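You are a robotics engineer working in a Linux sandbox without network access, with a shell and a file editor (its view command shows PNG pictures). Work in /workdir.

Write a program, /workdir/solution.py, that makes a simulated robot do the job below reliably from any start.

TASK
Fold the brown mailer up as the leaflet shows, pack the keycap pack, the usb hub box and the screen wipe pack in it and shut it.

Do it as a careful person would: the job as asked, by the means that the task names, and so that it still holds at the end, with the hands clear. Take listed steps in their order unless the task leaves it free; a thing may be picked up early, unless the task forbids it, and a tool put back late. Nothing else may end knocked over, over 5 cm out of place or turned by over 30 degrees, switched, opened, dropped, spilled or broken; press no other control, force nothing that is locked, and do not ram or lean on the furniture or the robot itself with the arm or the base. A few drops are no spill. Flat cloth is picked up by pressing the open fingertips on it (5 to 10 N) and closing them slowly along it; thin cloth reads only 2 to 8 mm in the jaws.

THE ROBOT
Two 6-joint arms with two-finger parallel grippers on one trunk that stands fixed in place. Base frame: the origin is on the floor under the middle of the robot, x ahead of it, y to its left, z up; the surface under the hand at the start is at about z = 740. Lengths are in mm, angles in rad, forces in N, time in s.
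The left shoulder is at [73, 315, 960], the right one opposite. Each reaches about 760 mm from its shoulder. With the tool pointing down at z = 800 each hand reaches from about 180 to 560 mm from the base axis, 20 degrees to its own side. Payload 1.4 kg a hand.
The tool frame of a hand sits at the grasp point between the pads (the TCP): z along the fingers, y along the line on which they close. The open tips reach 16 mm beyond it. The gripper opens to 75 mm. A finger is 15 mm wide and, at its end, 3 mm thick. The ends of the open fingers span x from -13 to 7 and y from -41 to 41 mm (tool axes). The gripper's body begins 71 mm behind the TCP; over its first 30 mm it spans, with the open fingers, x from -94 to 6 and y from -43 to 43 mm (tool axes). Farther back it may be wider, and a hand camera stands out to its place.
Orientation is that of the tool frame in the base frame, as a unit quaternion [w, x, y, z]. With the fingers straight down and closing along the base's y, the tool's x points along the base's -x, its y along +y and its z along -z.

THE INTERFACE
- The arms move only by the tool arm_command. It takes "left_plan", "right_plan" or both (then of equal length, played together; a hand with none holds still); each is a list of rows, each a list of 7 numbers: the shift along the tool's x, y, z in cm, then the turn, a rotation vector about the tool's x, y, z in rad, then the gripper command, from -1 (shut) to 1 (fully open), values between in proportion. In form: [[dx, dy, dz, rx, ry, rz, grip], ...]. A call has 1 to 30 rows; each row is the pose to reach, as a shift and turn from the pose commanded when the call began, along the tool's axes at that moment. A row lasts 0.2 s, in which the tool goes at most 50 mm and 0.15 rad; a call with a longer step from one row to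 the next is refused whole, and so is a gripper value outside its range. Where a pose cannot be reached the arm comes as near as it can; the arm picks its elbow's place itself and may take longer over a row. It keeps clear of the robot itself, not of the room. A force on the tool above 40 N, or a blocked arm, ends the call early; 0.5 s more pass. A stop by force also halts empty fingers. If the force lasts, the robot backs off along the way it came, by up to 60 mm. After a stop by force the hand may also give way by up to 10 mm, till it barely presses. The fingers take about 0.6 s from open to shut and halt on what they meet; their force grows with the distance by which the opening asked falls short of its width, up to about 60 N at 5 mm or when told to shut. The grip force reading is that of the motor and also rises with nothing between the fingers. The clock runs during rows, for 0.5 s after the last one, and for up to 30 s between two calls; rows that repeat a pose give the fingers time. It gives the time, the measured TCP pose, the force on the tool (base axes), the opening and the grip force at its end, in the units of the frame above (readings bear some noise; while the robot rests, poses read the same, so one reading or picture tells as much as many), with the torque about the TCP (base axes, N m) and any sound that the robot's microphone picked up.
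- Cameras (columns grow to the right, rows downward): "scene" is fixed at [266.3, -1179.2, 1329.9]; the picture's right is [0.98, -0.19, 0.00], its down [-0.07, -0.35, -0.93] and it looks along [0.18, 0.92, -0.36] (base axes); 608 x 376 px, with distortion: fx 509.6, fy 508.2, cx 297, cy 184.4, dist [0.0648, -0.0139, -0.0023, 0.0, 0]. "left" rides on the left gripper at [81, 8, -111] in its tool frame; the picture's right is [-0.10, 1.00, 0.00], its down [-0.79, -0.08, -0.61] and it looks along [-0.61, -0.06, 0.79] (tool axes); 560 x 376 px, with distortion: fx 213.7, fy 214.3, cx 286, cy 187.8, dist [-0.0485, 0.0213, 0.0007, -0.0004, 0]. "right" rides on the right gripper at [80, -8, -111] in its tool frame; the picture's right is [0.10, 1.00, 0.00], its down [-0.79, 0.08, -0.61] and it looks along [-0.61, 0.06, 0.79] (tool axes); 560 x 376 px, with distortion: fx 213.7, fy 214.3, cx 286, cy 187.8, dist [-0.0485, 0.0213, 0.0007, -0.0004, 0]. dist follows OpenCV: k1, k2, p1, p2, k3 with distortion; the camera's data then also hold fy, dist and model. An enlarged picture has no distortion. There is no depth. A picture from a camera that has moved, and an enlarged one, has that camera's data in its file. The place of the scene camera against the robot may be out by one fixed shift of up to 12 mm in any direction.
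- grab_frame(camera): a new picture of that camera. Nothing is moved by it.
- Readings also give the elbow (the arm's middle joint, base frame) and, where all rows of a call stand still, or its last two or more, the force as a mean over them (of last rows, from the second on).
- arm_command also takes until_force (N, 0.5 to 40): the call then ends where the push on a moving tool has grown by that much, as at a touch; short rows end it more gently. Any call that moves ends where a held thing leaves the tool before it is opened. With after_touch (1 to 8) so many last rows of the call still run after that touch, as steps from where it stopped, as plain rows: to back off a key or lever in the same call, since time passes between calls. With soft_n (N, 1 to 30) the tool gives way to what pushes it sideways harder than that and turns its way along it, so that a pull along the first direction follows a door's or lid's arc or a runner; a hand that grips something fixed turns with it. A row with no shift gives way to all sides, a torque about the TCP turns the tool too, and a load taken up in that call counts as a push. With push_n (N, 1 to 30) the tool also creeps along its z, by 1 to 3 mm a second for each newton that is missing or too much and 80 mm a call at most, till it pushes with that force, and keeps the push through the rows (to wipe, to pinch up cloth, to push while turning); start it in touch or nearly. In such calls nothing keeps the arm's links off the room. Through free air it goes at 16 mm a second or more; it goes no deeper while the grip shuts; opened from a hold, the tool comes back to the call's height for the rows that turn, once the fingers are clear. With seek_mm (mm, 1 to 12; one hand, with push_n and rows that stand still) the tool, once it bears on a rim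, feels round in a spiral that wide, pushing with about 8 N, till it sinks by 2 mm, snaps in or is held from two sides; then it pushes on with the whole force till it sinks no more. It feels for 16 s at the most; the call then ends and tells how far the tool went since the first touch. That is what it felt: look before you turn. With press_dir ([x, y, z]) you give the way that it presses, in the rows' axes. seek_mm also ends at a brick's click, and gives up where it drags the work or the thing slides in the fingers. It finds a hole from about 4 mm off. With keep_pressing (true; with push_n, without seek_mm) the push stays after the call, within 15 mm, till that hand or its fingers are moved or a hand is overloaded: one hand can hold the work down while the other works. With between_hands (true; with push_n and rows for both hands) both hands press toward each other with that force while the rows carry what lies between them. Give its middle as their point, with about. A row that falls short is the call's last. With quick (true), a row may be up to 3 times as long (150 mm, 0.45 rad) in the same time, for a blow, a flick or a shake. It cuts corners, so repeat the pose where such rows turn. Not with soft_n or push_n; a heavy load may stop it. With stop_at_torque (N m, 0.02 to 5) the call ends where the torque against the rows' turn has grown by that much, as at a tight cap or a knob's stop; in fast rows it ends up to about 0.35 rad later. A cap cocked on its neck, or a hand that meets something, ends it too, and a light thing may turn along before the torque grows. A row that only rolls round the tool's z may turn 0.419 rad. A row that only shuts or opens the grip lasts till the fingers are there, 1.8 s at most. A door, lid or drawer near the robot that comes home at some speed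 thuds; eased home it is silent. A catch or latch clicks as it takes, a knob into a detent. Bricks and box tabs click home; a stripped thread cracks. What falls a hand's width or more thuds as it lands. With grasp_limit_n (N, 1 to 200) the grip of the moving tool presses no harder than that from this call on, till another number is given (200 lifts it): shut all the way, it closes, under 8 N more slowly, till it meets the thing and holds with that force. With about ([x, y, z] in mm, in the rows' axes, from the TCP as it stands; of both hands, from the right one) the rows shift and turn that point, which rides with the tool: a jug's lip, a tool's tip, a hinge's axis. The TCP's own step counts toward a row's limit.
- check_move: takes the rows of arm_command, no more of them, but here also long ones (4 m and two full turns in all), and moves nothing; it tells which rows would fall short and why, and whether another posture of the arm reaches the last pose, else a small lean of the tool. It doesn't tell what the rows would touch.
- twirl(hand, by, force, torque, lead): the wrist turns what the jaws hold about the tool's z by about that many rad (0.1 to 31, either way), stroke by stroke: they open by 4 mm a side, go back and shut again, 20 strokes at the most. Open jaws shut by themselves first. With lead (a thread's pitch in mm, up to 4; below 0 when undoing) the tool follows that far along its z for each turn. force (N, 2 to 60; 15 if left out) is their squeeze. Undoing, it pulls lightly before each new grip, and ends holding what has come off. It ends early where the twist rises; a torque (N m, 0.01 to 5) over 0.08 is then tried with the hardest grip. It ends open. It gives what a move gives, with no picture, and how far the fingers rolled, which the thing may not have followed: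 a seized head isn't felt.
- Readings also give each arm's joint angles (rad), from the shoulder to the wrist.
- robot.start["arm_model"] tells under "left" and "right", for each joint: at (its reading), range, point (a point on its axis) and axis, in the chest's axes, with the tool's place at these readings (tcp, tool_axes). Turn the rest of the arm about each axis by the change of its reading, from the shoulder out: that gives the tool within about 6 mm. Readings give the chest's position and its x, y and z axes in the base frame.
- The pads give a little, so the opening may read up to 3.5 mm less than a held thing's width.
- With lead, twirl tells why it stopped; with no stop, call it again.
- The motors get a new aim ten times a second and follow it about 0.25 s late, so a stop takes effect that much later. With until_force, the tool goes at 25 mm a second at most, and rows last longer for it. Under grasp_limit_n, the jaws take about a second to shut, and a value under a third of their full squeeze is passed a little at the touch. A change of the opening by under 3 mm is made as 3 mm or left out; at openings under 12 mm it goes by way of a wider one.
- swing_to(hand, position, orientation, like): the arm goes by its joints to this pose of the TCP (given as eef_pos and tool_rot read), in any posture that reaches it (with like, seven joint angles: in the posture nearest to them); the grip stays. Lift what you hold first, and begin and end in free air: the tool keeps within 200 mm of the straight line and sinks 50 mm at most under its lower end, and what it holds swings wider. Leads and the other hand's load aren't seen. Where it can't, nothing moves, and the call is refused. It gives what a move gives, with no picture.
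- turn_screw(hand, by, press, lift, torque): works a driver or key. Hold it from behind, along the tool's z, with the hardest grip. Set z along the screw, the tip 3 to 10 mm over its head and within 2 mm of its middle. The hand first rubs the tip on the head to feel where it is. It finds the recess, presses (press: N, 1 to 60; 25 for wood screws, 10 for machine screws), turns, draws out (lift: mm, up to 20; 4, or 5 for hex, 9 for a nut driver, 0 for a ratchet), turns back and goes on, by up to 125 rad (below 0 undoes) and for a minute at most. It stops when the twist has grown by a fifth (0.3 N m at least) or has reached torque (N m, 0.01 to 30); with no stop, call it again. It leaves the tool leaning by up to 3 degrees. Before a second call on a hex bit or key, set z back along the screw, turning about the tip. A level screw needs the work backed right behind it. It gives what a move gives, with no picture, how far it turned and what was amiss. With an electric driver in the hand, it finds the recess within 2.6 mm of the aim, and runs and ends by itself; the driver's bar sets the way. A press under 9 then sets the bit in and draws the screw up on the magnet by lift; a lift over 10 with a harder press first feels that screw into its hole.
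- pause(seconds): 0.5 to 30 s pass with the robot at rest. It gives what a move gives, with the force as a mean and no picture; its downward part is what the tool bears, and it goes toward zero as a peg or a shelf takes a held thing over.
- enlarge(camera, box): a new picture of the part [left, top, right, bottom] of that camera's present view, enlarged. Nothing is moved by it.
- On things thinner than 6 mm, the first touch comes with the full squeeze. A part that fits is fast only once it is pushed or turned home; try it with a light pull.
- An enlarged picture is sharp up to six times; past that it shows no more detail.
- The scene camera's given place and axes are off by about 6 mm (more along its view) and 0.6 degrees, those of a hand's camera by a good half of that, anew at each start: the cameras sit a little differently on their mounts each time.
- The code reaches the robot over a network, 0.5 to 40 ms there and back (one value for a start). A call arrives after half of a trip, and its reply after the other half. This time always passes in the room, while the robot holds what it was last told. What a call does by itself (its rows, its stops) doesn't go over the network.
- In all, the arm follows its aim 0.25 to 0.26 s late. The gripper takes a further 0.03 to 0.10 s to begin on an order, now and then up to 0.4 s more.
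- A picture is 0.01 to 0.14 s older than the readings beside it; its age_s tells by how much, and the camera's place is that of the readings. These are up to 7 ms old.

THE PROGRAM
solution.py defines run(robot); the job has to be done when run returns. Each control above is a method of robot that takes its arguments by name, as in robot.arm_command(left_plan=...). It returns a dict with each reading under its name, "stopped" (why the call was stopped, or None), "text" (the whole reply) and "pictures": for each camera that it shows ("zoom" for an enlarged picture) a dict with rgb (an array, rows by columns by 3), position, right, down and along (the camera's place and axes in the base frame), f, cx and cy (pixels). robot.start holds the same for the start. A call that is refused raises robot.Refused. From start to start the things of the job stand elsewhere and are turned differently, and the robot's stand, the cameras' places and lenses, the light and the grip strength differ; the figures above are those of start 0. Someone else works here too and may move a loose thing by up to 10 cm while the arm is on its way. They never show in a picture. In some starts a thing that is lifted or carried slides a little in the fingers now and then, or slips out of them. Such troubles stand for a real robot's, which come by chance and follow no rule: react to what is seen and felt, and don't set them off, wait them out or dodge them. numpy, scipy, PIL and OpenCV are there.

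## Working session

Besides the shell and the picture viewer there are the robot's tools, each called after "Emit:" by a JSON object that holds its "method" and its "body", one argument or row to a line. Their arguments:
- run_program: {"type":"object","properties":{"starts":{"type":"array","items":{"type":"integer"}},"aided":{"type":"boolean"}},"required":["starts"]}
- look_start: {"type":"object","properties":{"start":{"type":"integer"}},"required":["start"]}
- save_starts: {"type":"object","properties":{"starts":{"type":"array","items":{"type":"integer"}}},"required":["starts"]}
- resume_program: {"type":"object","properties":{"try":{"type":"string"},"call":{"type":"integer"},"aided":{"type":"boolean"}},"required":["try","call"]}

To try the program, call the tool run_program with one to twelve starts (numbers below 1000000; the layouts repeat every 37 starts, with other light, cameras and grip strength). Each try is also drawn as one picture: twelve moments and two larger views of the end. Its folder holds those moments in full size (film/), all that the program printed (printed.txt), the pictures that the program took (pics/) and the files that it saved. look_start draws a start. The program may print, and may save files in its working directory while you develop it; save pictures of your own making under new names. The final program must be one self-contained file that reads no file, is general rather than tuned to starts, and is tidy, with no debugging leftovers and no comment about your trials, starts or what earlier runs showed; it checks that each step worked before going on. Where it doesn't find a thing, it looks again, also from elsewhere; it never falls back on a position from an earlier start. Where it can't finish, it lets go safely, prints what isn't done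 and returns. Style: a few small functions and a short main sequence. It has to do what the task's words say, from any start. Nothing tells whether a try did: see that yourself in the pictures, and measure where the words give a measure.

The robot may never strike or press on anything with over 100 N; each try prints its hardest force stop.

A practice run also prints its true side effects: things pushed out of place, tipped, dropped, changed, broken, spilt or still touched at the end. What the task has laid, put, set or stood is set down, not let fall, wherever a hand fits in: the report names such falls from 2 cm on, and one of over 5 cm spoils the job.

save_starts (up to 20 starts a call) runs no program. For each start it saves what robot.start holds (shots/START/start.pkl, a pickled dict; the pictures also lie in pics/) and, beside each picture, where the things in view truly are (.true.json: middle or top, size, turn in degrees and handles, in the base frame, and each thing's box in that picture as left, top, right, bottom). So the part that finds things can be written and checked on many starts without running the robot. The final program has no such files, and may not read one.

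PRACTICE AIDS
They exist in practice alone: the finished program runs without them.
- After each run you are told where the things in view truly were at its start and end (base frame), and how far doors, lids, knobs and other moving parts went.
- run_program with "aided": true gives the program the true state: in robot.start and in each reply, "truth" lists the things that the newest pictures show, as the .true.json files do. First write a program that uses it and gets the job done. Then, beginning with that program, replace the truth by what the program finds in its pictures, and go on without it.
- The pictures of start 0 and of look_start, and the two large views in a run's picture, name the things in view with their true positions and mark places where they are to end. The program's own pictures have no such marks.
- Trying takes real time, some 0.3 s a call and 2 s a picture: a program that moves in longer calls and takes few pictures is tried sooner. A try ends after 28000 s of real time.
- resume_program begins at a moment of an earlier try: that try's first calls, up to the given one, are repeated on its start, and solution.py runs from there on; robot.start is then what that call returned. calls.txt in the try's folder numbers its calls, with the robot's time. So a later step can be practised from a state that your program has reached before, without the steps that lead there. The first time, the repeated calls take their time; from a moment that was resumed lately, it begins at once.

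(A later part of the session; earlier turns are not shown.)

```bash
cd /workdir && ls && cat src/core.py
```

```text
c1.py
c2.py
c3.py
c4.py
c5.py
ctl0.py
dev.py
dry.py
go.sh
ld.py
lib0.py
mk.sh
mont.py
o.py
o.sh
old
pics
runs
shape.py
shots
solution.py
src
start0
summ.py
t1.py
t2.py
t3.py
v
vis0.py
x.py
x0.py
x1.py
x2.py
"""Folds a roll-end mailer, packs three things in it and shuts it."""
import cv2
import numpy as np
from scipy.ndimage import map_coordinates
from scipy.optimize import least_squares
from scipy.spatial.transform import Rotation

TABLE = 740.0
CARD = 3.0
LEFT, RIGHT = 1, -1


class Trouble(Exception):
    """A step could not be done."""


# ---------------------------------------------------------------- geometry

def sin(degrees):
    return np.sin(np.radians(degrees))


def cos(degrees):
    return np.cos(np.radians(degrees))


def rotation(vector):
    return cv2.Rodrigues(np.array(vector, float))[0]


def rotvec(matrix):
    return Rotation.from_matrix(matrix).as_rotvec()


def about_z(degrees):
    return rotation([0, 0, np.radians(degrees)])


def unit(v):
    return v / np.linalg.norm(v, axis=-1, keepdims=True)


# -------------------------------------------------------------------- arms

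LINKS = np.array([[20, 0, 0], [0, 0, 264], [245, 0, 60], [74, 0, 0], [0, 0, 0], [166.3, 0, -44]])
JOINT_AXES = (2, 1, 1, 1, 2, 0)
LOWER = np.array([-2.58, -1.535, -1.535, -1.535, -1.535, -2.059])
UPPER = np.array([2.58, 2.059, 1.483, 1.535, 1.535, 2.059])
FLANGE = np.array([[0, 0, 1.0], [0, 1, 0], [-1, 0, 0]])
STIFFNESS = np.array([80, 80, 80, 10, 10, 10.0])  # N m / rad
FRICTION = np.array([7.7, 11.5, 18, 21, 18, 15]) / 1000  # rad by which a joint trails its command
LOAD_FRICTION = np.array([0, 2, 0, 7, 0, 0]) / 1000  # and for each N m that it bears
SAG = np.array([0, 4, 1, 1, 0, 0]) / 1000
TIP = 16.0
# Mean and spread (mm, mrad) of the terms by which a hand differs from its readings, as in error_terms.
ERROR_PRIOR = np.array([
    (-2, 8), (0, 8), (-7, 4), (0, 35), (12, 30), (0, 35),  # joint zeros
    (-3, .2), (-1.6, .5), (-.5, .2), (-2.7, 1.4), (-2.2, 1.7), (-2.8, 2.7),  # backlash
    (-1.3, 1), (0, 1.3), (6.7, 1), (3.2, 1), (0, 1), (-.6, 1),  # joint scales
    (1.5, .3), (0, .3), (6.4, 1.5), (6.7, 1.8), (1.7, .1), (1.7, .1),  # bending and play under weight
    (0, 9), (-1, 6), (-2.7, 2), (0, 3), (-15.5, 7),  # seat of the shoulder
    (-1.8, .3), (0, .3), (-1.4, .5), (0, 2.5), (-2, 1),  # seat of the hand
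    (-2.5, .1), (-2.7, .1), (-.8, .1)])  # link lengths


def chain(side, q):
    """The tool's place and axes, and each joint's place and axis."""
    p, R, points, axes = np.array([60, 300.0 * side, 960]), np.eye(3), [], []
    for angle, axis, link in zip(q, JOINT_AXES, LINKS):
        points.append(p)
        axes.append(R[:, axis])
        R = R @ rotation(np.eye(3)[axis] * angle)
        p = p + R @ link
    return p, R @ FLANGE, np.array(points), np.array(axes)


def solve_joints(side, p, R):
    """Joint angles for a tool pose; the arm is left stretched where it cannot reach."""
    wrist = p - 166.3 * R[:, 2] - 44 * R[:, 0] - [60, 300 * side, 960]
    pan = np.arctan2(wrist[1], wrist[0])
    M = rotation([0, 0, -pan]) @ R @ FLANGE.T
    pitch = np.pi / 2 - np.arctan2(M[0, 0], -M[2, 0])
    r, z = np.hypot(*wrist[:2]) - 20 - 74 * np.cos(pitch), wrist[2] + 74 * np.sin(pitch)
    upper, fore = np.linalg.norm(LINKS[1:3], axis=1)
    span = np.clip(np.hypot(r, z), 20, upper + fore - .1)
    shoulder = np.arctan2(r, z) - np.arccos((upper ** 2 + span ** 2 - fore ** 2) / (2 * upper * span))
    elbow = np.arctan2(245, -60) - np.arccos((upper ** 2 + fore ** 2 - span ** 2) / (2 * upper * fore))
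    return np.array([pan, shoulder, elbow, pitch - shoulder - elbow,
                     np.arcsin(np.clip(M[1, 0], -1, 1)), np.arctan2(-M[1, 2], M[1, 1])])


def joint_room(q):
    """How far the posture is from a joint's limit or a stretched elbow."""
    return min((q - LOWER).min(), (UPPER - q).min(), q[2] + 1.1)


def statics(side, q):
    """The tool's Jacobian, and the torque of the arm's own weight at each joint."""
    p, R, P, axes = chain(side, q)
    centres = [*(P[1:4] + P[2:5]) / 2, P[4] + 20 * R[:, 2], P[4] + 75 * R[:, 2]]
    weight = np.zeros(6)
    for n, (centre, mass) in enumerate(zip(centres, (1.47, .98, .47, .4, .55)), 2):
        arm = centre - P[:n]
        weight[:n] += mass * 9.81e-3 * (arm[:, 0] * axes[:n, 1] - arm[:, 1] * axes[:n, 0])
    return np.vstack([np.cross(axes, p - P).T, axes.T]), weight


def error_terms(side, q, drive):
    """Shift and turn of the true hand for one unit of each term of ERROR_PRIOR."""
    p, R, P, _ = chain(side, q)
    J, weight = statics(side, q)
    J, one, none = J / 1000, np.eye(3), np.zeros((3, 3))
    return np.hstack([
        J, J * drive, J * q, (J * weight)[:, 1:5], (J * np.tanh(weight / .05))[:, 3:5],
        np.vstack([one, none]), np.vstack([np.cross(one, p - P[0]).T, one])[:, :2] / 1000,
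        np.vstack([R, none]), np.vstack([none, R])[:, :2] / 1000,
        np.vstack([unit(P[2:5] - P[1:4]).T, none])])


class Aim:
    """Where a hand is to be: the middle of its fingertips, its axes, its opening and its push."""

    def __init__(self, tip, axes, width=0.0, push=(0, 0, 0)):
        self.tip, self.axes, self.width, self.push = np.array(tip, float), axes, width, np.array(push, float)

    def but(self, shift=(0, 0, 0), width=None, push=(0, 0, 0)):
        return Aim(self.tip + shift, self.axes, self.width if width is None else width, push)

    def toward(self, other, share):
        turn = rotation(rotvec(other.axes @ self.axes.T) * share)
        return Aim(self.tip + (other.tip - self.tip) * share, turn @ self.axes,
                   self.width + (other.width - self.width) * share, self.push + (other.push - self.push) * share)

    def rows_to(self, other, step):
        turn = np.linalg.norm(rotvec(other.axes @ self.axes.T))
        return int(np.ceil(max(1, np.linalg.norm(other.tip - self.tip) / step, turn / (.1 if step < 15 else .2))))


class Arm:
    """One arm: what it was told, where it truly is, and how to command it past its friction."""

    def __init__(self, side, reading):
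        self.side, self.name = side, "left" if side == LEFT else "right"
        self.terms = ERROR_PRIOR[:, 0].copy()
        self.certainty = np.diag(ERROR_PRIOR[:, 1] ** -2.0)
        self.read(reading)
        self.restart(self.q)

    def read(self, reading):
        w, x, y, z = reading[self.name + "_tool_rot"]
        axes = Rotation.from_quat([x, y, z, w]).as_matrix()
        self.q = solve_joints(self.side, np.array(reading[self.name + "_eef_pos"]), axes)
        self.width = reading[self.name + "_width"]

    def restart(self, command):
        self.command, self.wanted, self.drive = command, self.q, np.zeros(6)
        self.aim = Aim(self.tip(), self.pose()[1], self.width)

    def present_terms(self):
        drive = np.clip((self.command - self.q) / (FRICTION + [0, .018, 0, .004, 0, 0]), -1, 1)
        return error_terms(self.side, self.q, drive)

    def pose(self):
        p, R = chain(self.side, self.q)[:2]
        error = self.present_terms() @ self.terms
        return p + error[:3], rotation(error[3:]) @ R

    def tip(self):
        p, R = self.pose()
        return p + TIP * R[:, 2]

    def learn(self, p, R):
        """Improves the error terms from a tool pose that was seen."""
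        scale = np.array([2, 2, 2, 400, 400, 400])
        believed_p, believed_R = self.pose()
        terms = self.present_terms() * scale[:, None]
        self.certainty = self.certainty + terms.T @ terms
        miss = np.r_[p - believed_p, rotvec(R @ believed_R.T)] * scale
        self.terms = self.terms + np.linalg.solve(self.certainty, terms.T @ miss)

    def joints(self, aim, drive=0):
        p = aim.tip - TIP * aim.axes[:, 2]
        q = solve_joints(self.side, p, aim.axes)
        for _ in range(2):
            error = error_terms(self.side, q, drive) @ self.terms
            q = solve_joints(self.side, p - error[:3], rotation(-error[3:]) @ aim.axes)
        return q

    def reaches(self, *aims):
        return all(joint_room(self.joints(aim)) > .08 for aim in aims)

    def advance(self, aim):
        """Takes the next aim of a path and gives the tool pose to command for it."""
        q = self.joints(aim)
        self.drive = np.clip(self.drive + (q - self.wanted) / .003, -1, 1)
        J, weight = statics(self.side, q)
        lead = FRICTION + LOAD_FRICTION * abs(weight) - self.terms[6:12] / 1000
        command = q + self.drive * lead - SAG + J[:3].T @ aim.push / 1000 / STIFFNESS
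        self.aim, self.wanted, self.command = aim, q, np.clip(command, LOWER + .01, UPPER - .01)
        return chain(self.side, self.command)[:2]

    def plan(self, aims):
        p0, R0 = chain(self.side, self.command)[:2]
        rows = []
        for aim in aims:
            p, R = self.advance(aim)
            grip = min(aim.width / 37.5 - 1, 1) if aim.width > 6 else -1
            rows.append([float(v) for v in (*R0.T @ (p - p0) / 10, *rotvec(R0.T @ R), grip)])
        return rows


class Body:
    """Both arms."""

    def __init__(self, robot):
        self.robot = robot
        self.arms = {side: Arm(side, robot.start) for side in (LEFT, RIGHT)}

    def take(self, reply):
        for arm in self.arms.values():
            arm.read(reply)
        return reply

    def wait(self, seconds):
        self.take(self.robot.pause(seconds=seconds))

    def go(self, side, *aims, step=8, **options):
        return self.go_together({side: aims}, step, **options)

    def go_together(self, ways, step=8, **options):
        """Leads the hands through their aims in straight lines, at `step` mm a row; gives the replies' text."""
        paths = {side: [self.arms[side].aim] for side in ways}
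        for aims in zip(*ways.values()):
            count = max(path[-1].rows_to(aim, step) for path, aim in zip(paths.values(), aims))
            for path, aim in zip(paths.values(), aims):
                path += [path[-1].toward(aim, k / count) for k in range(1, count + 1)]
        for side, aims in ways.items():
            if min(joint_room(self.arms[side].joints(aim)) for aim in aims) < -.03:
                raise Trouble(f"the {self.arms[side].name} arm does not reach")
        text = ""
        for first in range(1, len(next(iter(paths.values()))), 30):
            plans = {self.arms[side].name + "_plan": self.arms[side].plan(path[first:first + 30])
                     for side, path in paths.items()}
            reply = self.take(self.robot.arm_command(quick=True, **plans, **options))
            text += reply["text"]
            if reply["stopped"] or "out of reach" in reply["text"]:
                raise Trouble(reply["stopped"] or "a move fell short")
        return text
```

```bash
cd /workdir && cat src/see.py src/job.py dev.py x0.py
```

```text
# ------------------------------------------------------------- the mailer

def mirrored(half):
    return half + [(u, -v) for u, v in half[::-1]]


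def die_cut():
    """The blank's panels (u toward the lid, v to the left): parent, a point of the hinge, its axis, outline."""
    panels = {
        "base": (None, (0, 0), (1, 0), mirrored([(-56.5, 93.3), (56.5, 93.3)])),
        "front": ("base", (-56.5, 0), (0, 1),
                  mirrored([(-56.5, 90), (-119, 90), (-119, 11.5), (-111.2, 7.7), (-108, .1)])),
        "back": ("base", (56.5, 0), (0, -1), mirrored([(56.5, 90), (119.6, 90)])),
        "lid": ("back", (119.6, 0), (0, -1), mirrored([(119.6, 82.3), (229.5, 82.3)])),
        "tuck": ("lid", (229.5, 0), (0, -1),
                 mirrored([(229.5, 77.7), (265.7, 76.6), (275, 73.6), (282.2, 66.6), (285.8, 56.5)]))}
    sided = {
        "front ear": ("front", [(-116.7, 90), (-115.3, 117), (-101.2, 141.8), (-63, 141.8), (-59.5, 138), (-59.5, 90)]),
        "back ear": ("back", [(59.5, 90), (59.5, 138), (63, 141.8), (101.2, 141.8), (115.3, 117), (116.7, 90)]),
        "outer": ("base", [(-57.5, 93.3), (-57.5, 156.3), (57.5, 156.3), (57.5, 93.3)]),
        "top": ("outer", [(-53.8, 156.3), (-53.5, 163.2), (53.5, 163.2), (53.8, 156.3)]),
        "inner": ("top", [(-53.5, 163.2), (-50.5, 223.3), (-41, 223.4), (-39, 225.5), (-21, 225.5), (-19, 223.4),
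                          (19, 223.4), (21, 225.5), (39, 225.5), (41, 223.4), (50.5, 223.3), (53.5, 163.2)]),
        "wing": ("lid", [(123, 82.3), (127.9, 99.8), (136.2, 111.3), (152.2, 125.1), (168.9, 135.3),
                         (203.2, 135.3), (222.9, 82.3)])}
    for side in (LEFT, RIGHT):
        for name, (parent, outline) in sided.items():
            panels[name, side] = (parent if parent in panels else (parent, side), (0, side * outline[0][1]),
                                  (side, 0), [(u, side * v) for u, v in outline])
    return panels


def cut_edges(panels, spacing=3):
    """Points along the blank's cut edges: their panel, place, and outward direction."""
    outlines = [np.float32(panel[3]) for panel in panels.values()]
    found = []
    for number, outline in enumerate(outlines):
        turn = np.sign(cv2.contourArea(outline, True))
        for a, b in zip(outline, np.roll(outline, -1, 0)):
            length = np.linalg.norm(b - a)
            out = turn * np.array([b[1] - a[1], a[0] - b[0]]) / length
            for along in np.linspace(1.5, length - 1.5, int(length / spacing) * (length > 7)):
                point = a + (b - a) * along / length
                if all(cv2.pointPolygonTest(o, tuple(map(float, point + 4 * out)), False) < 0 for o in outlines):
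                    found.append((number, (*point, 0), (*out, 0)))
    return [np.array(column) for column in zip(*found)]


PANELS = die_cut()
EDGE_PANEL, EDGE_POINT, EDGE_OUT = cut_edges(PANELS)


class Mailer:
    """Where the mailer stands, and the angle of each of its creases."""

    def __init__(self, x, y, turn, folds=None):
        self.centre, self.turn, self.axes = np.array([x, y, TABLE]), turn, about_z(turn)
        self.folds = dict(folds or dict.fromkeys(PANELS, 0.0))

    def world(self, point):
        return self.centre + np.asarray(point) @ self.axes.T

    def local(self, point):
        return (point - self.centre) @ self.axes

    def changed(self, shift=(0, 0, 0), folds=()):
        return Mailer(*self.centre[:2] + shift[:2], self.turn + shift[2], {**self.folds, **dict(folds)})

    def frames(self):
        """Turn and shift that take each panel's middle plane from the flat blank to the room."""
        frames = {None: (self.axes, self.centre + [0, 0, CARD / 2])}
        for name, (parent, point, axis, _) in PANELS.items():
            R, t = frames[parent]
            hinge, fold = np.array([*point, 0]), rotation(np.radians(self.folds[name]) * np.array([*axis, 0]))
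            frames[name] = (R @ fold, t + R @ (hinge - fold @ hinge))
        return [np.array([frames[name][k] for name in PANELS]) for k in (0, 1)]

    def edges(self, eye):
        """The cut edges' points on the face that is turned to the eye, and their outward directions and normals."""
        R, t = (each[EDGE_PANEL] for each in self.frames())
        points, normals = np.einsum("nij,nj->ni", R, EDGE_POINT) + t, R[:, :, 2]
        normals = normals * np.sign(((eye - points) * normals).sum(1))[:, None]
        return points + normals * CARD / 2, np.einsum("nij,nj->ni", R, EDGE_OUT), normals


# ------------------------------------------------------------------ seeing

class View:
    """A picture and the place of its camera."""

    def __init__(self, picture):
        self.rgb = cv2.GaussianBlur(picture["rgb"].astype(np.float32), (0, 0), .7)
        self.grey, self.brown = self.rgb.mean(2), self.rgb[..., 0] - self.rgb[..., 2]
        self.focal = np.array([picture["f"], picture.get("fy", picture["f"])])
        self.middle, self.dist = np.array([picture["cx"], picture["cy"]]), picture.get("dist", np.zeros(5))
        u, _, vt = np.linalg.svd(np.array([picture["right"], picture["down"], picture["along"]]).T)
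        self.eye, self.axes = np.array(picture["position"], float), u @ vt

    def project(self, points, nudge=np.zeros(6)):
        """Pixels of points; `nudge` shifts (mm) and turns (5 mrad) the camera."""
        d = (points - self.eye - nudge[:3]) @ (rotation(nudge[3:] / 200) @ self.axes)
        x, y = np.moveaxis(np.clip(d[..., :2] / np.maximum(d[..., 2:], 1), -2, 2), -1, 0)
        k1, k2, p1, p2, k3 = self.dist
        r = x * x + y * y
        gain = 1 + k1 * r + k2 * r ** 2 + k3 * r ** 3
        bent = [x * gain + 2 * p1 * x * y + p2 * (r + 2 * x * x), y * gain + p1 * (r + 2 * y * y) + 2 * p2 * x * y]
        return self.middle + self.focal * np.stack(bent, -1)

    def nudge(self, nudge):
        self.eye, self.axes = self.eye + nudge[:3], rotation(nudge[3:] / 200) @ self.axes

    def shows(self, pixels, border=4):
        return ((pixels > border) & (pixels < np.array(self.grey.shape[::-1]) - 1 - border)).all(-1)

    def across(self, points, along, out):
        """Pixels of points on edges, and the picture's directions that lead outward across them."""
        pixels = self.project(points)
        normals = unit((self.project(points + along / 2) - pixels)[:, ::-1] * [-1, 1] + 1e-9)
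        return pixels, normals * np.sign(((self.project(points + out / 2) - pixels) * normals).sum(1))[:, None]


def sample(image, pixels):
    return map_coordinates(image, [pixels[..., 1], pixels[..., 0]], order=1, mode="nearest")


def steepest_drop(image, pixels, normals, reach):
    """Where the image falls most steeply within `reach` pixels along each normal, and by how much."""
    steps = np.arange(-reach - 1, reach + 1.01, .25)
    values = sample(image, pixels[:, None] + steps[:, None] * normals[:, None])
    drops, steps = values[:, :-8] - values[:, 8:], steps[4:-4]
    best = drops.max(1)
    weights = np.clip(drops - .6 * best[:, None], 0, None) * (abs(steps - steps[drops.argmax(1), None]) < 2) + 1e-9
    offsets = (weights * steps).sum(1) / weights.sum(1)
    return pixels + offsets[:, None] * normals, best * (abs(offsets) < reach - .3)


def fit_camera(view, blank, reaches):
    """Moves the view's camera till the flat blank's outline fits the picture; gives the number of points that fit."""
    for reach in reaches:
        points, out, up = blank.edges(view.eye)
        pixels, normals = view.across(points, np.cross(out, up), out)
        found, drop = steepest_drop(view.brown, pixels, normals, reach)
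        clear = sample(view.grey, found + 6 * normals) > .8 * sample(view.grey, found - 3 * normals)
        use = (drop > 6) & view.shows(pixels) & clear
        fit = least_squares(
            lambda x: np.r_[((view.project(points[use], x) - found[use]) * normals[use]).sum(1), x * .01 * reach],
            np.zeros(6), loss="cauchy", f_scale=reach / 8)
        view.nudge(fit.x)
    return (abs(fit.fun[:-6]) < 1.2).sum()


FINGER_OUTLINE = np.array([(-30, 1.2, -11), (-7, .3, 16), (6, .2, 16.9), (6, 3.3, 18.3), (6, 8.2, -9.5), (6, 25.5, -51)])


def fit_mount(picture, p, R, width):
    """The hand camera's place and axes in the tool frame, from the outline of the open fingers."""
    view = View(picture)
    view.eye, view.axes = R.T @ (view.eye - p), R.T @ view.axes
    shares = [np.linspace(*s) for s in ((.1, .8, 6), (.15, .7, 5), (.4, .6, 5), (.15, .85, 8), (.1, .7, 10))]
    outline = FINGER_OUTLINE + [0, width / 2, 0]
    rim = np.array([(a + (b - a) * s, unit(b - a)) for a, b, some in zip(outline, outline[1:], shares) for s in some])
    points, along = np.vstack([rim, rim * [1, -1, 1]]).transpose(1, 0, 2)
    signs, x = np.repeat([1, -1], len(rim))[:, None], np.zeros(6)
    for reach in (10, 6, 3, 2):
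        pixels = view.project(points, x)
        normals = unit((view.project(points + along / 5, x) - pixels)[:, ::-1] * [1, -1]) * signs
        image = np.log(view.grey + 10) * 50 if reach > 2 else view.grey
        found, rise = steepest_drop(-image, pixels, normals, reach)
        use = rise > 6
        x = least_squares(
            lambda y: np.r_[((view.project(points[use], y) - found[use]) * normals[use]).sum(1), y[:3] / 10, y[3:] / 4.7],
            x, loss="cauchy", f_scale=max(.5, reach / 5)).x
    view.nudge(x)
    return view.eye, view.axes


# ------------------------------------------------------------------ the job

def attitude(side, yaw, pitch, roll):
    """Tool axes: camera turned outward by yaw, wrist leant toward the camera by pitch and sideways by roll."""
    lean = rotation(np.radians([-side * roll, 0, 0])) @ rotation(np.radians([0, -pitch, 0]))
    return about_z(-side * yaw) @ lean @ np.diag([-1.0, 1, -1])


class Job(Body):
    def __init__(self, robot):
        super().__init__(robot)
        self.mailer = None

    def at(self, side, point, angles, width=0, push=(0, 0, 0)):
        """An aim in the mailer's frame, with v counted toward the hand's own side."""
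        own = np.array([1, side, 1])
        return Aim(self.mailer.world(own * point), self.mailer.axes @ attitude(side, *angles), width,
                   self.mailer.axes @ (own * push))

    def view(self, side):
        arm = self.arms[side]
        view = View(self.robot.grab_frame(camera=arm.name)["pictures"][arm.name])
        p, R = arm.pose()
        view.eye, view.axes = p + R @ arm.mount[0], R @ arm.mount[1]
        return view

    def calibrate(self, side, reaches):
        arm, view = self.arms[side], self.view(side)
        count = fit_camera(view, self.mailer, reaches)
        R = view.axes @ arm.mount[1].T
        S.P('cal', side, count, view.eye - R @ arm.mount[0] - arm.pose()[0])
        if count > 150:
            arm.learn(view.eye - R @ arm.mount[0], R)
# ---- development harness
import pickle, base64, traceback, time
np.set_printoptions(precision=1,suppress=True,linewidth=200)
SHORT={'front wall':'F','back wall':'B','lid':'Lid','left front ear':'lfe','right front ear':'rfe','left back ear':'lbe','right back ear':'rbe','left outer wall':'lo','right outer wall':'ro','left wall top':'lt','right wall top':'rt','left inner wall':'li','right inner wall':'ri','left lid wing':'lw','right lid wing':'rw'}
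class Spy:
    def __init__(s,r):
        s.r=r;s.start=r.start;s.Refused=r.Refused;s.n=0;s.f=open('out.txt','w');s.T={};s.fresh=set();s.log=[];s.marks={};s.tag='';s.body=None;s.last=r.start
        s.seen(r.start)
        if 'scene' in r.start.get('pictures',{}): s.scene={k:v for k,v in r.start['pictures']['scene'].items() if k!='rgb'}
    def seen(s,r):
        if r.get('truth'):
            d={t['name'].replace('brown mailer ',''):t for t in r['truth']};s.T.update(d);s.fresh=set(d)
    def P(s,*a): print(*a,file=s.f,flush=True)
    def __getattr__(s,name):
        def call(**kw):
            r=getattr(s.r,name)(**kw);s.n+=1;s.seen(r)
            if 't' in r: s.last=r
            if r.get('stopped'): s.P('STOPPED',s.n,r['stopped'])
            for l in r['text'].split('\n'):
                if any(k in l for k in('reach','sound','click','heard','thud')): s.P('   !',s.n,l[:300])
            for k,p in (r.get('pictures') or {}).items():
                if name in('grab_frame','enlarge'): s.log.append(dict(n=s.n,tag=s.tag,cam=kw['camera'],pic=p,truth={k:s.T[k] for k in s.fresh},state=s.state()))
            return r
        return call
    def state(s): return pickle.dumps({k:v for k,v in s.body.__dict__.items() if k!='robot'}) if s.body else None
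    def mark(s,name): s.marks[name]=dict(n=s.n,state=s.state(),scene=s.scene,T=s.T);s.P(f'== mark {name} call {s.n} t={s.last["t"]:.0f}')
    def zoom(s,P,half,tag=''):
        c=s.scene;d=np.array(P)-c['position'];z=d@c['along'];s.tag=tag
        x=c['cx']+c['f']*(d@c['right'])/z;y=c['cy']+c['f']*(d@c['down'])/z;h=c['f']*half/z
        s.enlarge(camera='scene',box=[int(v) for v in(max(0,x-1.6*h),max(0,y-h),min(608,x+1.6*h),min(376,y+h))]);s.tag=''
    def snap(s,cam,tag): s.tag=tag;s.grab_frame(camera=cam);s.tag=''
    def st(s,tag='',pic=None):
        b=s.body;m=b.mailer
        if pic is not None: s.zoom(m.world(pic[:3]),pic[3],tag)
        o=f"{tag} #{s.n} "+' '.join(f"{a.name[0].upper()}{m.local(a.tip()).round().astype(int)}e{(m.axes.T@(a.tip()-a.aim.tip)).round().astype(int)}w{a.width:.0f}" for a in b.arms.values())
        if 'brown mailer' in s.fresh: t=s.T['brown mailer'];o+=f" M{m.local(np.array(t['centre'])).round().astype(int)}{(t['yaw']+180-m.turn)%180-90:.0f}/{t.get('tilt')} "
        o+=' '.join(f"{SHORT.get(k,k)}={s.T[k]['now']:.0f}" for k in sorted(s.fresh) if abs(s.T[k].get('now',0))>.6)
        s.P(' '.join(o.split()).replace('[ ','['))
import sys,types
class Unp(pickle.Unpickler):
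    def find_class(s,m,n): return globals()[n] if not m.startswith(('numpy','builtins','copyreg')) and n in globals() else super().find_class(m,n)
def loads(b):
    import io;return Unp(io.BytesIO(b)).load()
_m=types.ModuleType('sol');sys.modules['sol']=_m
for _k,_v in list(globals().items()):
    if isinstance(_v,type) and _v.__module__==Spy.__module__ and _v is not Spy: setattr(_m,_k,_v);_v.__module__='sol'
def run(robot):
    global S
    S=Spy(robot)
    try:
        if 'STATE' in globals():
            d=pickle.loads(base64.b64decode(STATE));b=Job.__new__(Job);b.__dict__.update(loads(d['state']));b.robot=S;S.n=d['n'];S.scene=d['scene'];S.T={**d['T'],**S.T}
        else: b=Job(S)
        S.body=b;test(b)
    except Exception: S.P(''.join(traceback.format_exc().splitlines(True)[-14:]));S.st('fail',[0,0,80,200])
    finally: pickle.dump(dict(log=S.log,marks=S.marks),open('log.pkl','wb'))
def truepose(b):
    T=S.T;m=T['brown mailer'];an=[np.radians(m['yaw']+90)]
    for k,o in(('front wall',90),('back wall',-90),('left outer wall',0),('right outer wall',180)):
        if k in S.fresh: an+=[np.arctan2(T[k]['axis'][1],T[k]['axis'][0])-np.radians(o)]*2
    b.mailer=Mailer(*m['centre'][:2],np.degrees(np.angle(np.exp(2j*np.array(an)).sum())/2),b.mailer and b.mailer.folds)
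def begin(b):
    truepose(b)
    for s,a in b.arms.items(): a.mount=fit_mount(S.start['pictures'][a.name],*chain(s,a.q)[:2],a.width)
    for i,(p,an) in enumerate([((-60,190,170),(45,15,0)),((0,230,110),(90,25,0)),((-90,130,90),(0,15,15)),((20,150,70),(110,10,-10))]):
        b.go_together({s:[b.at(s,p,an,75)] for s in(1,-1)},step=40)
        for s in(1,-1): b.calibrate(s,(12,8,5,3,3) if i else (24,24,16,10,6,3,3))
    S.mark('cal')
```

```bash
cd /workdir && cat x1.py x2.py go.sh mk.sh dry.py shape.py o.py ld.py
```

```text
def test(b):
    at=b.at
    H=(90,28,12);b.go(-1,at(-1,(-110,120,70),(90,22,0),40),step=30)
    b.go(1,at(1,(25,-5,30),H,0),step=30);b.go(1,at(1,(25,-5,6),H,0),at(1,(25,-5,6),H,0,(0,0,-14)))
    s=-1;V=30
    for name,W,roll,F in(('pad',40,-7,2),('pad',40,-7,3),('pad',40,-7,5),('out',0,-6,3),('out',0,-6,5)):
        truepose(b);A=(90,22,roll)
        o=W/2 if W else -3;z=o*sin(-roll)+2 if W else 2
        P=lambda u,h,f:at(s,(u+o,V,h+z),A,W,f)
        b.go(s,P(-128,30,(0,0,0)),step=30)
        b.go(s,P(-128,0,(0,0,0)),P(-128,0,(0,0,-2)),P(-119,0,(2,0,-2)),P(-119,0,(F,0,-2)),P(-119,0,(F,0,-1)),step=5);S.st(f'{name}{F} in',[-110,-25,10,40])
        b.go(s,P(-119,2,(F,0,0)),step=1);S.st('up')
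        for a in(6,12,18):
            b.go(s,P(-56.5-62.5*cos(a),62.5*sin(a),(F*cos(a),0,1-F*sin(a))),step=3);S.st(f'up{a}',[-110,-25,10,40] if a==12 else None)
        b.wait(5);S.st('wait')
        b.go(s,P(-135,20,(0,0,0)),step=4);S.st('rel')
def test(b):
    at=b.at;s=-1;V=40
    b.go(1,at(1,(-40,260,120),(70,20,0),75),step=30)
    def P(roll,w,cw,z=0,f=0,u=-50):
        return at(s,(u-w/2*cos(roll),V,3+z+w/2*sin(roll)+3*sin(max(roll,0))),(90,0,roll),cw,(0,0,-f))
    b.go(s,P(-2.5,75,75,25),step=30);b.go(s,P(-2.5,75,75),P(-2.5,75,75,0,12),P(-2.5,75,75,0,25),step=5);S.st('down',[-85,-40,15,50])
    b.go(s,*[P(-2.5,74,0,0,25)]*3,grasp_limit_n=10);S.st('shut',[-85,-40,15,50]);S.P(S.last and S.last['right_finger_force'])
    for r in(-1,0,2,5,10,20,30,40):
        w=b.arms[s].width if b.arms[s].width>1 else 70
        b.go(s,P(r,w,0,0,25),step=1 if r<3 else 2.5);S.st(f'roll{r}',[-85,-40,15,50] if r in(2,10,40) else None);S.P(S.last and S.last['right_finger_force'])
    b.go(s,*[P(40,70,75,0,10)]*3,P(40,70,75,30));S.st('rel',[-85,-40,15,50])
cat x0.py $1 > x.py; python3 dry.py x.py $2 $3; sh mk.sh x.py $2 $3
cat src/core.py src/see.py src/job.py dev.py $1 > solution.py
if [ -n "$2" ]; then python3 -c "
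import pickle,base64,glob,sys
f=glob.glob('runs/$2*/log.pkl')[0];d=pickle.load(open(f,'rb'))['marks']['$3'];print(f,d['n'],file=sys.stderr)
print('STATE=',base64.b64encode(pickle.dumps(d)))" >> solution.py; fi
python3 -c "import ast;ast.parse(open('solution.py').read())"
import sys,inspect
exec(open('ld.py').read());exec(compile(open(sys.argv[1]).read(),'x','exec'))
d=runlog(sys.argv[2])['marks'][sys.argv[3]];b=Job.__new__(Job);b.__dict__.update(loads(d['state']))
rows={1:[],-1:[]};adv=Arm.advance
def advance(s,aim):
    r=adv(s,aim);rows[s.side].append((s.wanted,aim));return r
Arm.advance=advance
def panel_gap(Z,m):
    R,t=m.frames();best=(99,'','')
    for k,X in Z.items():
        if k=='finger': X=X[np.tile(_F[:,2]<-12,2)]
        for i,(n,pn) in enumerate(PANELS.items()):
            L=(X[:,:3]-t[i])@R[i];O=np.float32(pn[3]);near=(abs(L[:,2])<X[:,3]+8)&(L[:,:2]>O.min(0)-45).all(1)&(L[:,:2]<O.max(0)+45).all(1)
            for l,r in zip(L[near],X[near,3]):
                g=np.hypot(max(0,-cv2.pointPolygonTest(O,(l[0],l[1]),True)),l[2])-r-1.5
                if g<best[0]: best=(round(g),k,n)
    return best
class Fake:
    T=d["T"];fresh=set();n=0;last=None
    def reading(s):
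        r=dict(text='',stopped=None)
        for a in b.arms.values():
            p,R=chain(a.side,a.wanted)[:2];q=Rotation.from_matrix(R).as_quat();r.update({a.name+'_eef_pos':p,a.name+'_tool_rot':[q[3],*q[:3]],a.name+'_width':a.aim.width})
        return r
    def arm_command(s,**k):
        n=max(map(len,rows.values()));W={}
        def bad(k,v,*x):
            if k not in W or v<W[k][0]: W[k]=(round(float(v),2),*x)
        for i in sorted(set(range(0,n,max(1,n//6)))|{n-1}):
            Z={}
            for sd,a in b.arms.items():
                q,aim=rows[sd][i] if rows[sd] else (a.wanted,a.aim);Z[sd]=spheres(sd,solve_joints(sd,aim.tip-TIP*aim.axes[:,2],aim.axes),aim.width)
                if not rows[sd]: continue
                if joint_room(q)<.1: bad('room%d'%sd,joint_room(q),q.round(2).tolist())
                for nm,X in Z[sd].items():
                    z=(X[:,2]-X[:,3]).min()-740
                    if nm!='finger' and z<22: bad('table',z,sd,nm)
                    g=(np.hypot(np.clip(X[:,0]-130,0,None),np.clip(abs(X[:,2]-870)-22,0,None))-X[:,3]).min()
                    if nm!='upper' and g<15: bad('platform',g,sd,nm)
                g=panel_gap(Z[sd],b.mailer)
                if g[0]<4: bad('panel',*g,sd,i)
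            g=gap(Z[1],Z[-1])
            if g[0]<20: bad('arms',*g,i)
        ln=[f.lineno for f in inspect.stack() if f.filename=='x' or f.function not in('arm_command','go','go_together','<module>')][:2]
        if W: print(ln,n,W)
        rows[1].clear();rows[-1].clear();return s.reading()
    def pause(s,**k): return s.reading()
    def __getattr__(s,n): return lambda *a,**k:None
S=b.robot=Fake();truepose=lambda b:None
if len(sys.argv)>4:
    old=b.mailer;b.mailer=Mailer(*map(float,sys.argv[4:7]),old.folds)
    for a in b.arms.values(): a.aim=Aim(b.mailer.world(old.local(a.aim.tip)),b.mailer.axes@old.axes.T@a.aim.axes,a.aim.width);a.wanted=a.joints(a.aim)
DRY=True;test(b)
def _grid(lo,hi,d=12): return np.stack(np.meshgrid(*[np.linspace(a,b,int(abs(b-a)/d)+2) for a,b in zip(lo,hi)]),-1).reshape(-1,3)
_F=np.array([(x,y,z) for z in np.linspace(16,-62,14) for x in np.linspace(np.interp(-z,[-16,28,51,62],[-7,-45,-90,-90]),6,int(3+(16-z)/9)) for y in(0,np.interp(-z,[-16,10,51],[3,8,25])*(1 if x>-20 else .5))])
_RAIL=_grid((-92,-46,-88),(4,46,-68))
def spheres(side,q,w):
    p,R,P,A=chain(side,q);T=lambda X,r:np.c_[p+X@R.T,np.full(len(X),r)];L=lambda a,b,r,n=8:np.c_[np.linspace(a,b,n),np.full(n,r)]
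    f=_F+[0,w/2,0];d=unit(P[3]-P[2]);up=np.cross(d,A[2]);k=P[2]+60*(up*.971+d*.238)+45*d
    return dict(finger=T(np.vstack([f,f*[1,-1,1]]),0),rail=T(_RAIL,2),motor=L(P[4],P[4]+50*R[:,2],33,4),knob=L(P[4]+45*A[4],P[4]+75*A[4],35,3),wrist=np.vstack([L(P[3],P[4],33,4),L(P[3]-15*A[3],P[3]+15*A[3],33,2)]),
      cam=np.vstack([T(np.linspace([-15,0,-115],[81,8*side,-120],8),7),T(np.array([[90,8*side,-122.]]),19)]),fore=np.vstack([L(k,P[3],30,10),L(P[2],k,38,3)]),upper=L(P[1],P[2],40,10))
def gap(A,B):
    from scipy.spatial.distance import cdist
    return min(((cdist(a[:,:3],b[:,:3])-a[:,3:]-b[:,3]).min(),i,j) for i,a in A.items() for j,b in B.items() if 'upper' not in(i,j))
import sys,glob,pickle,os
from mont import mont
from PIL import Image
a=sys.argv[1:];run=sorted(glob.glob('runs/*'))[-1]
if a and a[0][0]!='[': run=glob.glob(f'runs/{a.pop(0)}*')[0]
if not a or a[-1]!='q': print(open(run+'/out.txt').read())
L=pickle.load(open(run+'/log.pkl','rb'))['log'];fs=[];os.makedirs('/tmp/p',exist_ok=True);al=[]
for l in L:
    f=f"/tmp/p/{l['n']}_{l['cam']}_{l['tag']}.png";Image.fromarray(l['pic']['rgb']).save(f);al.append((l['n'],f))
    if l['tag']: fs.append(f)
if a and a[0][0]=='[': fs=eval('fs'+a[0]) if ':' in a[0] else [f for n,f in al if n in eval(a[0])]
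print(run,len(fs))
if fs: mont(fs,'v/m.png',cols=2 if len(fs) in(2,4) else 3 if len(fs)<=9 else 4,scale=.75 if len(fs)<=9 else .65)
exec(''.join(open(f).read() for f in('src/core.py','src/see.py','src/job.py','dev.py','shape.py')))
import glob
from PIL import Image
def runlog(r): return pickle.load(open(glob.glob(f'runs/{r}*/log.pkl')[0],'rb'))
def bright(rgb): return (255*np.clip(rgb*1.5/255,0,1)**.8).astype('uint8')
```

View /workdir/start0/pics/000_scene.png

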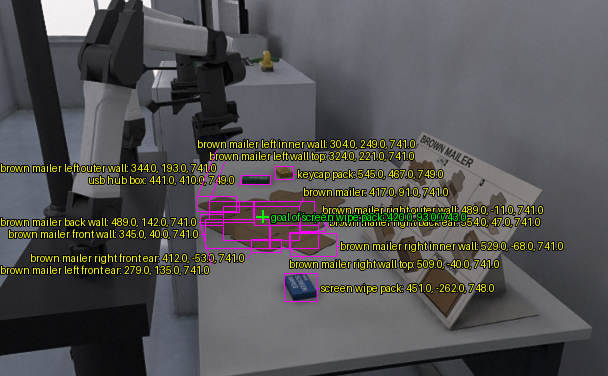

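Emit:
{"method": "look_start", "body": {
  "start": 14
}}

```text
t: 0.0
left_eef_pos: [252.5, 474.8, 1011.1]
left_tool_rot: [-0.003, -0.007, 1.0, -0.006]
left_contact_force: [0.7, 0.0, -0.5]
left_wrist_torque: [0.02, 0.0, 0.01]
left_width: 75.1
left_finger_force: 0.1
left_joint angles: [-0.642, 0.103, 0.0, 1.595, 1.456, 1.564, -0.628]
left_elbow: [97.9, 328.1, 1222.9]
right_eef_pos: [317.0, -106.7, 949.3]
right_tool_rot: [0.006, -0.008, 1.0, -0.002]
right_contact_force: [-1.1, -0.6, -0.1]
right_wrist_torque: [0.0, 0.0, -0.01]
right_width: 75.1
right_finger_force: 0.1
right_joint angles: [0.578, 0.326, 0.0, 1.564, 1.243, 1.581, 0.56]
right_elbow: [148.1, -242.9, 1210.1]
chest position: [-0.0, 0.0, 959.9]
chest axes: [[1.0, 0.0, 0.0], [0.0, 1.0, 0.0], [0.0, 0.0, 1.0]]
pictures: runs/021_start14/pics/000_scene.png, runs/021_start14/pics/000_right.png, runs/021_start14/pics/000_left.png
```

```bash
cd /workdir && ls runs old v shots/14 shots/14/pics && cat summ.py && python3 -c "
import json,glob
f=glob.glob('shots/14/pics/*scene*.true.json')[0]
for t in json.load(open(f)): print(t)
" | cut -c1-420
```

```text
old:
e1.py
e10.py
e11.py
e2.py
e3.py
e4.py
e5.py
e6.py
e7.py
e8.py
e9.py
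f1.py
g1.py
g2.py
g3.py
g4.py
g5.py
geo0.py
k0.py
k1.py

runs:
003_start12
004_start14
005_start14
006_start9
007_start14
007_start28
008_start14
009_start14
010_start14
011_start14
012_start14
013_start14
014_start14
015_start14
016_start14
016_start2
016_start36
017_start14
018_start14
019_start14
020_start14
021_start14

shots/14:
pics
start.pkl

shots/14/pics:
000_left.json
000_left.png
000_left.true.json
000_right.json
000_right.png
000_right.true.json
000_scene.json
000_scene.png
000_scene.true.json

v:
H.npy
V.pkl
cal.pkl
leaf.png
m.png
m0.png
m1.png
rect.npy
tab.png
tile.png
tile2.png
import json,pickle,numpy as np
from PIL import Image
for s in range(37):
    T={}
    for c in ['scene','left','right']:
        for t in json.load(open(f'shots/{s}/pics/000_{c}.true.json'))['things']:
            T[t['name']]=t
    d=pickle.load(open(f'shots/{s}/start.pkl','rb'))
    print(s,'L',d['left_eef_pos'],'R',d['right_eef_pos'],'cam',d['pictures']['scene']['position'], d['chest position'])
    for n,t in T.items():
        if 'moves' not in t:
            print('    ',n,t.get('centre',t.get('top')),t.get('size'),t.get('yaw'))
    if s==0:
        for n,t in T.items():
            if 'moves' in t: print(n,{k:v for k,v in t.items() if k not in('name','box')})
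time_s
things
```

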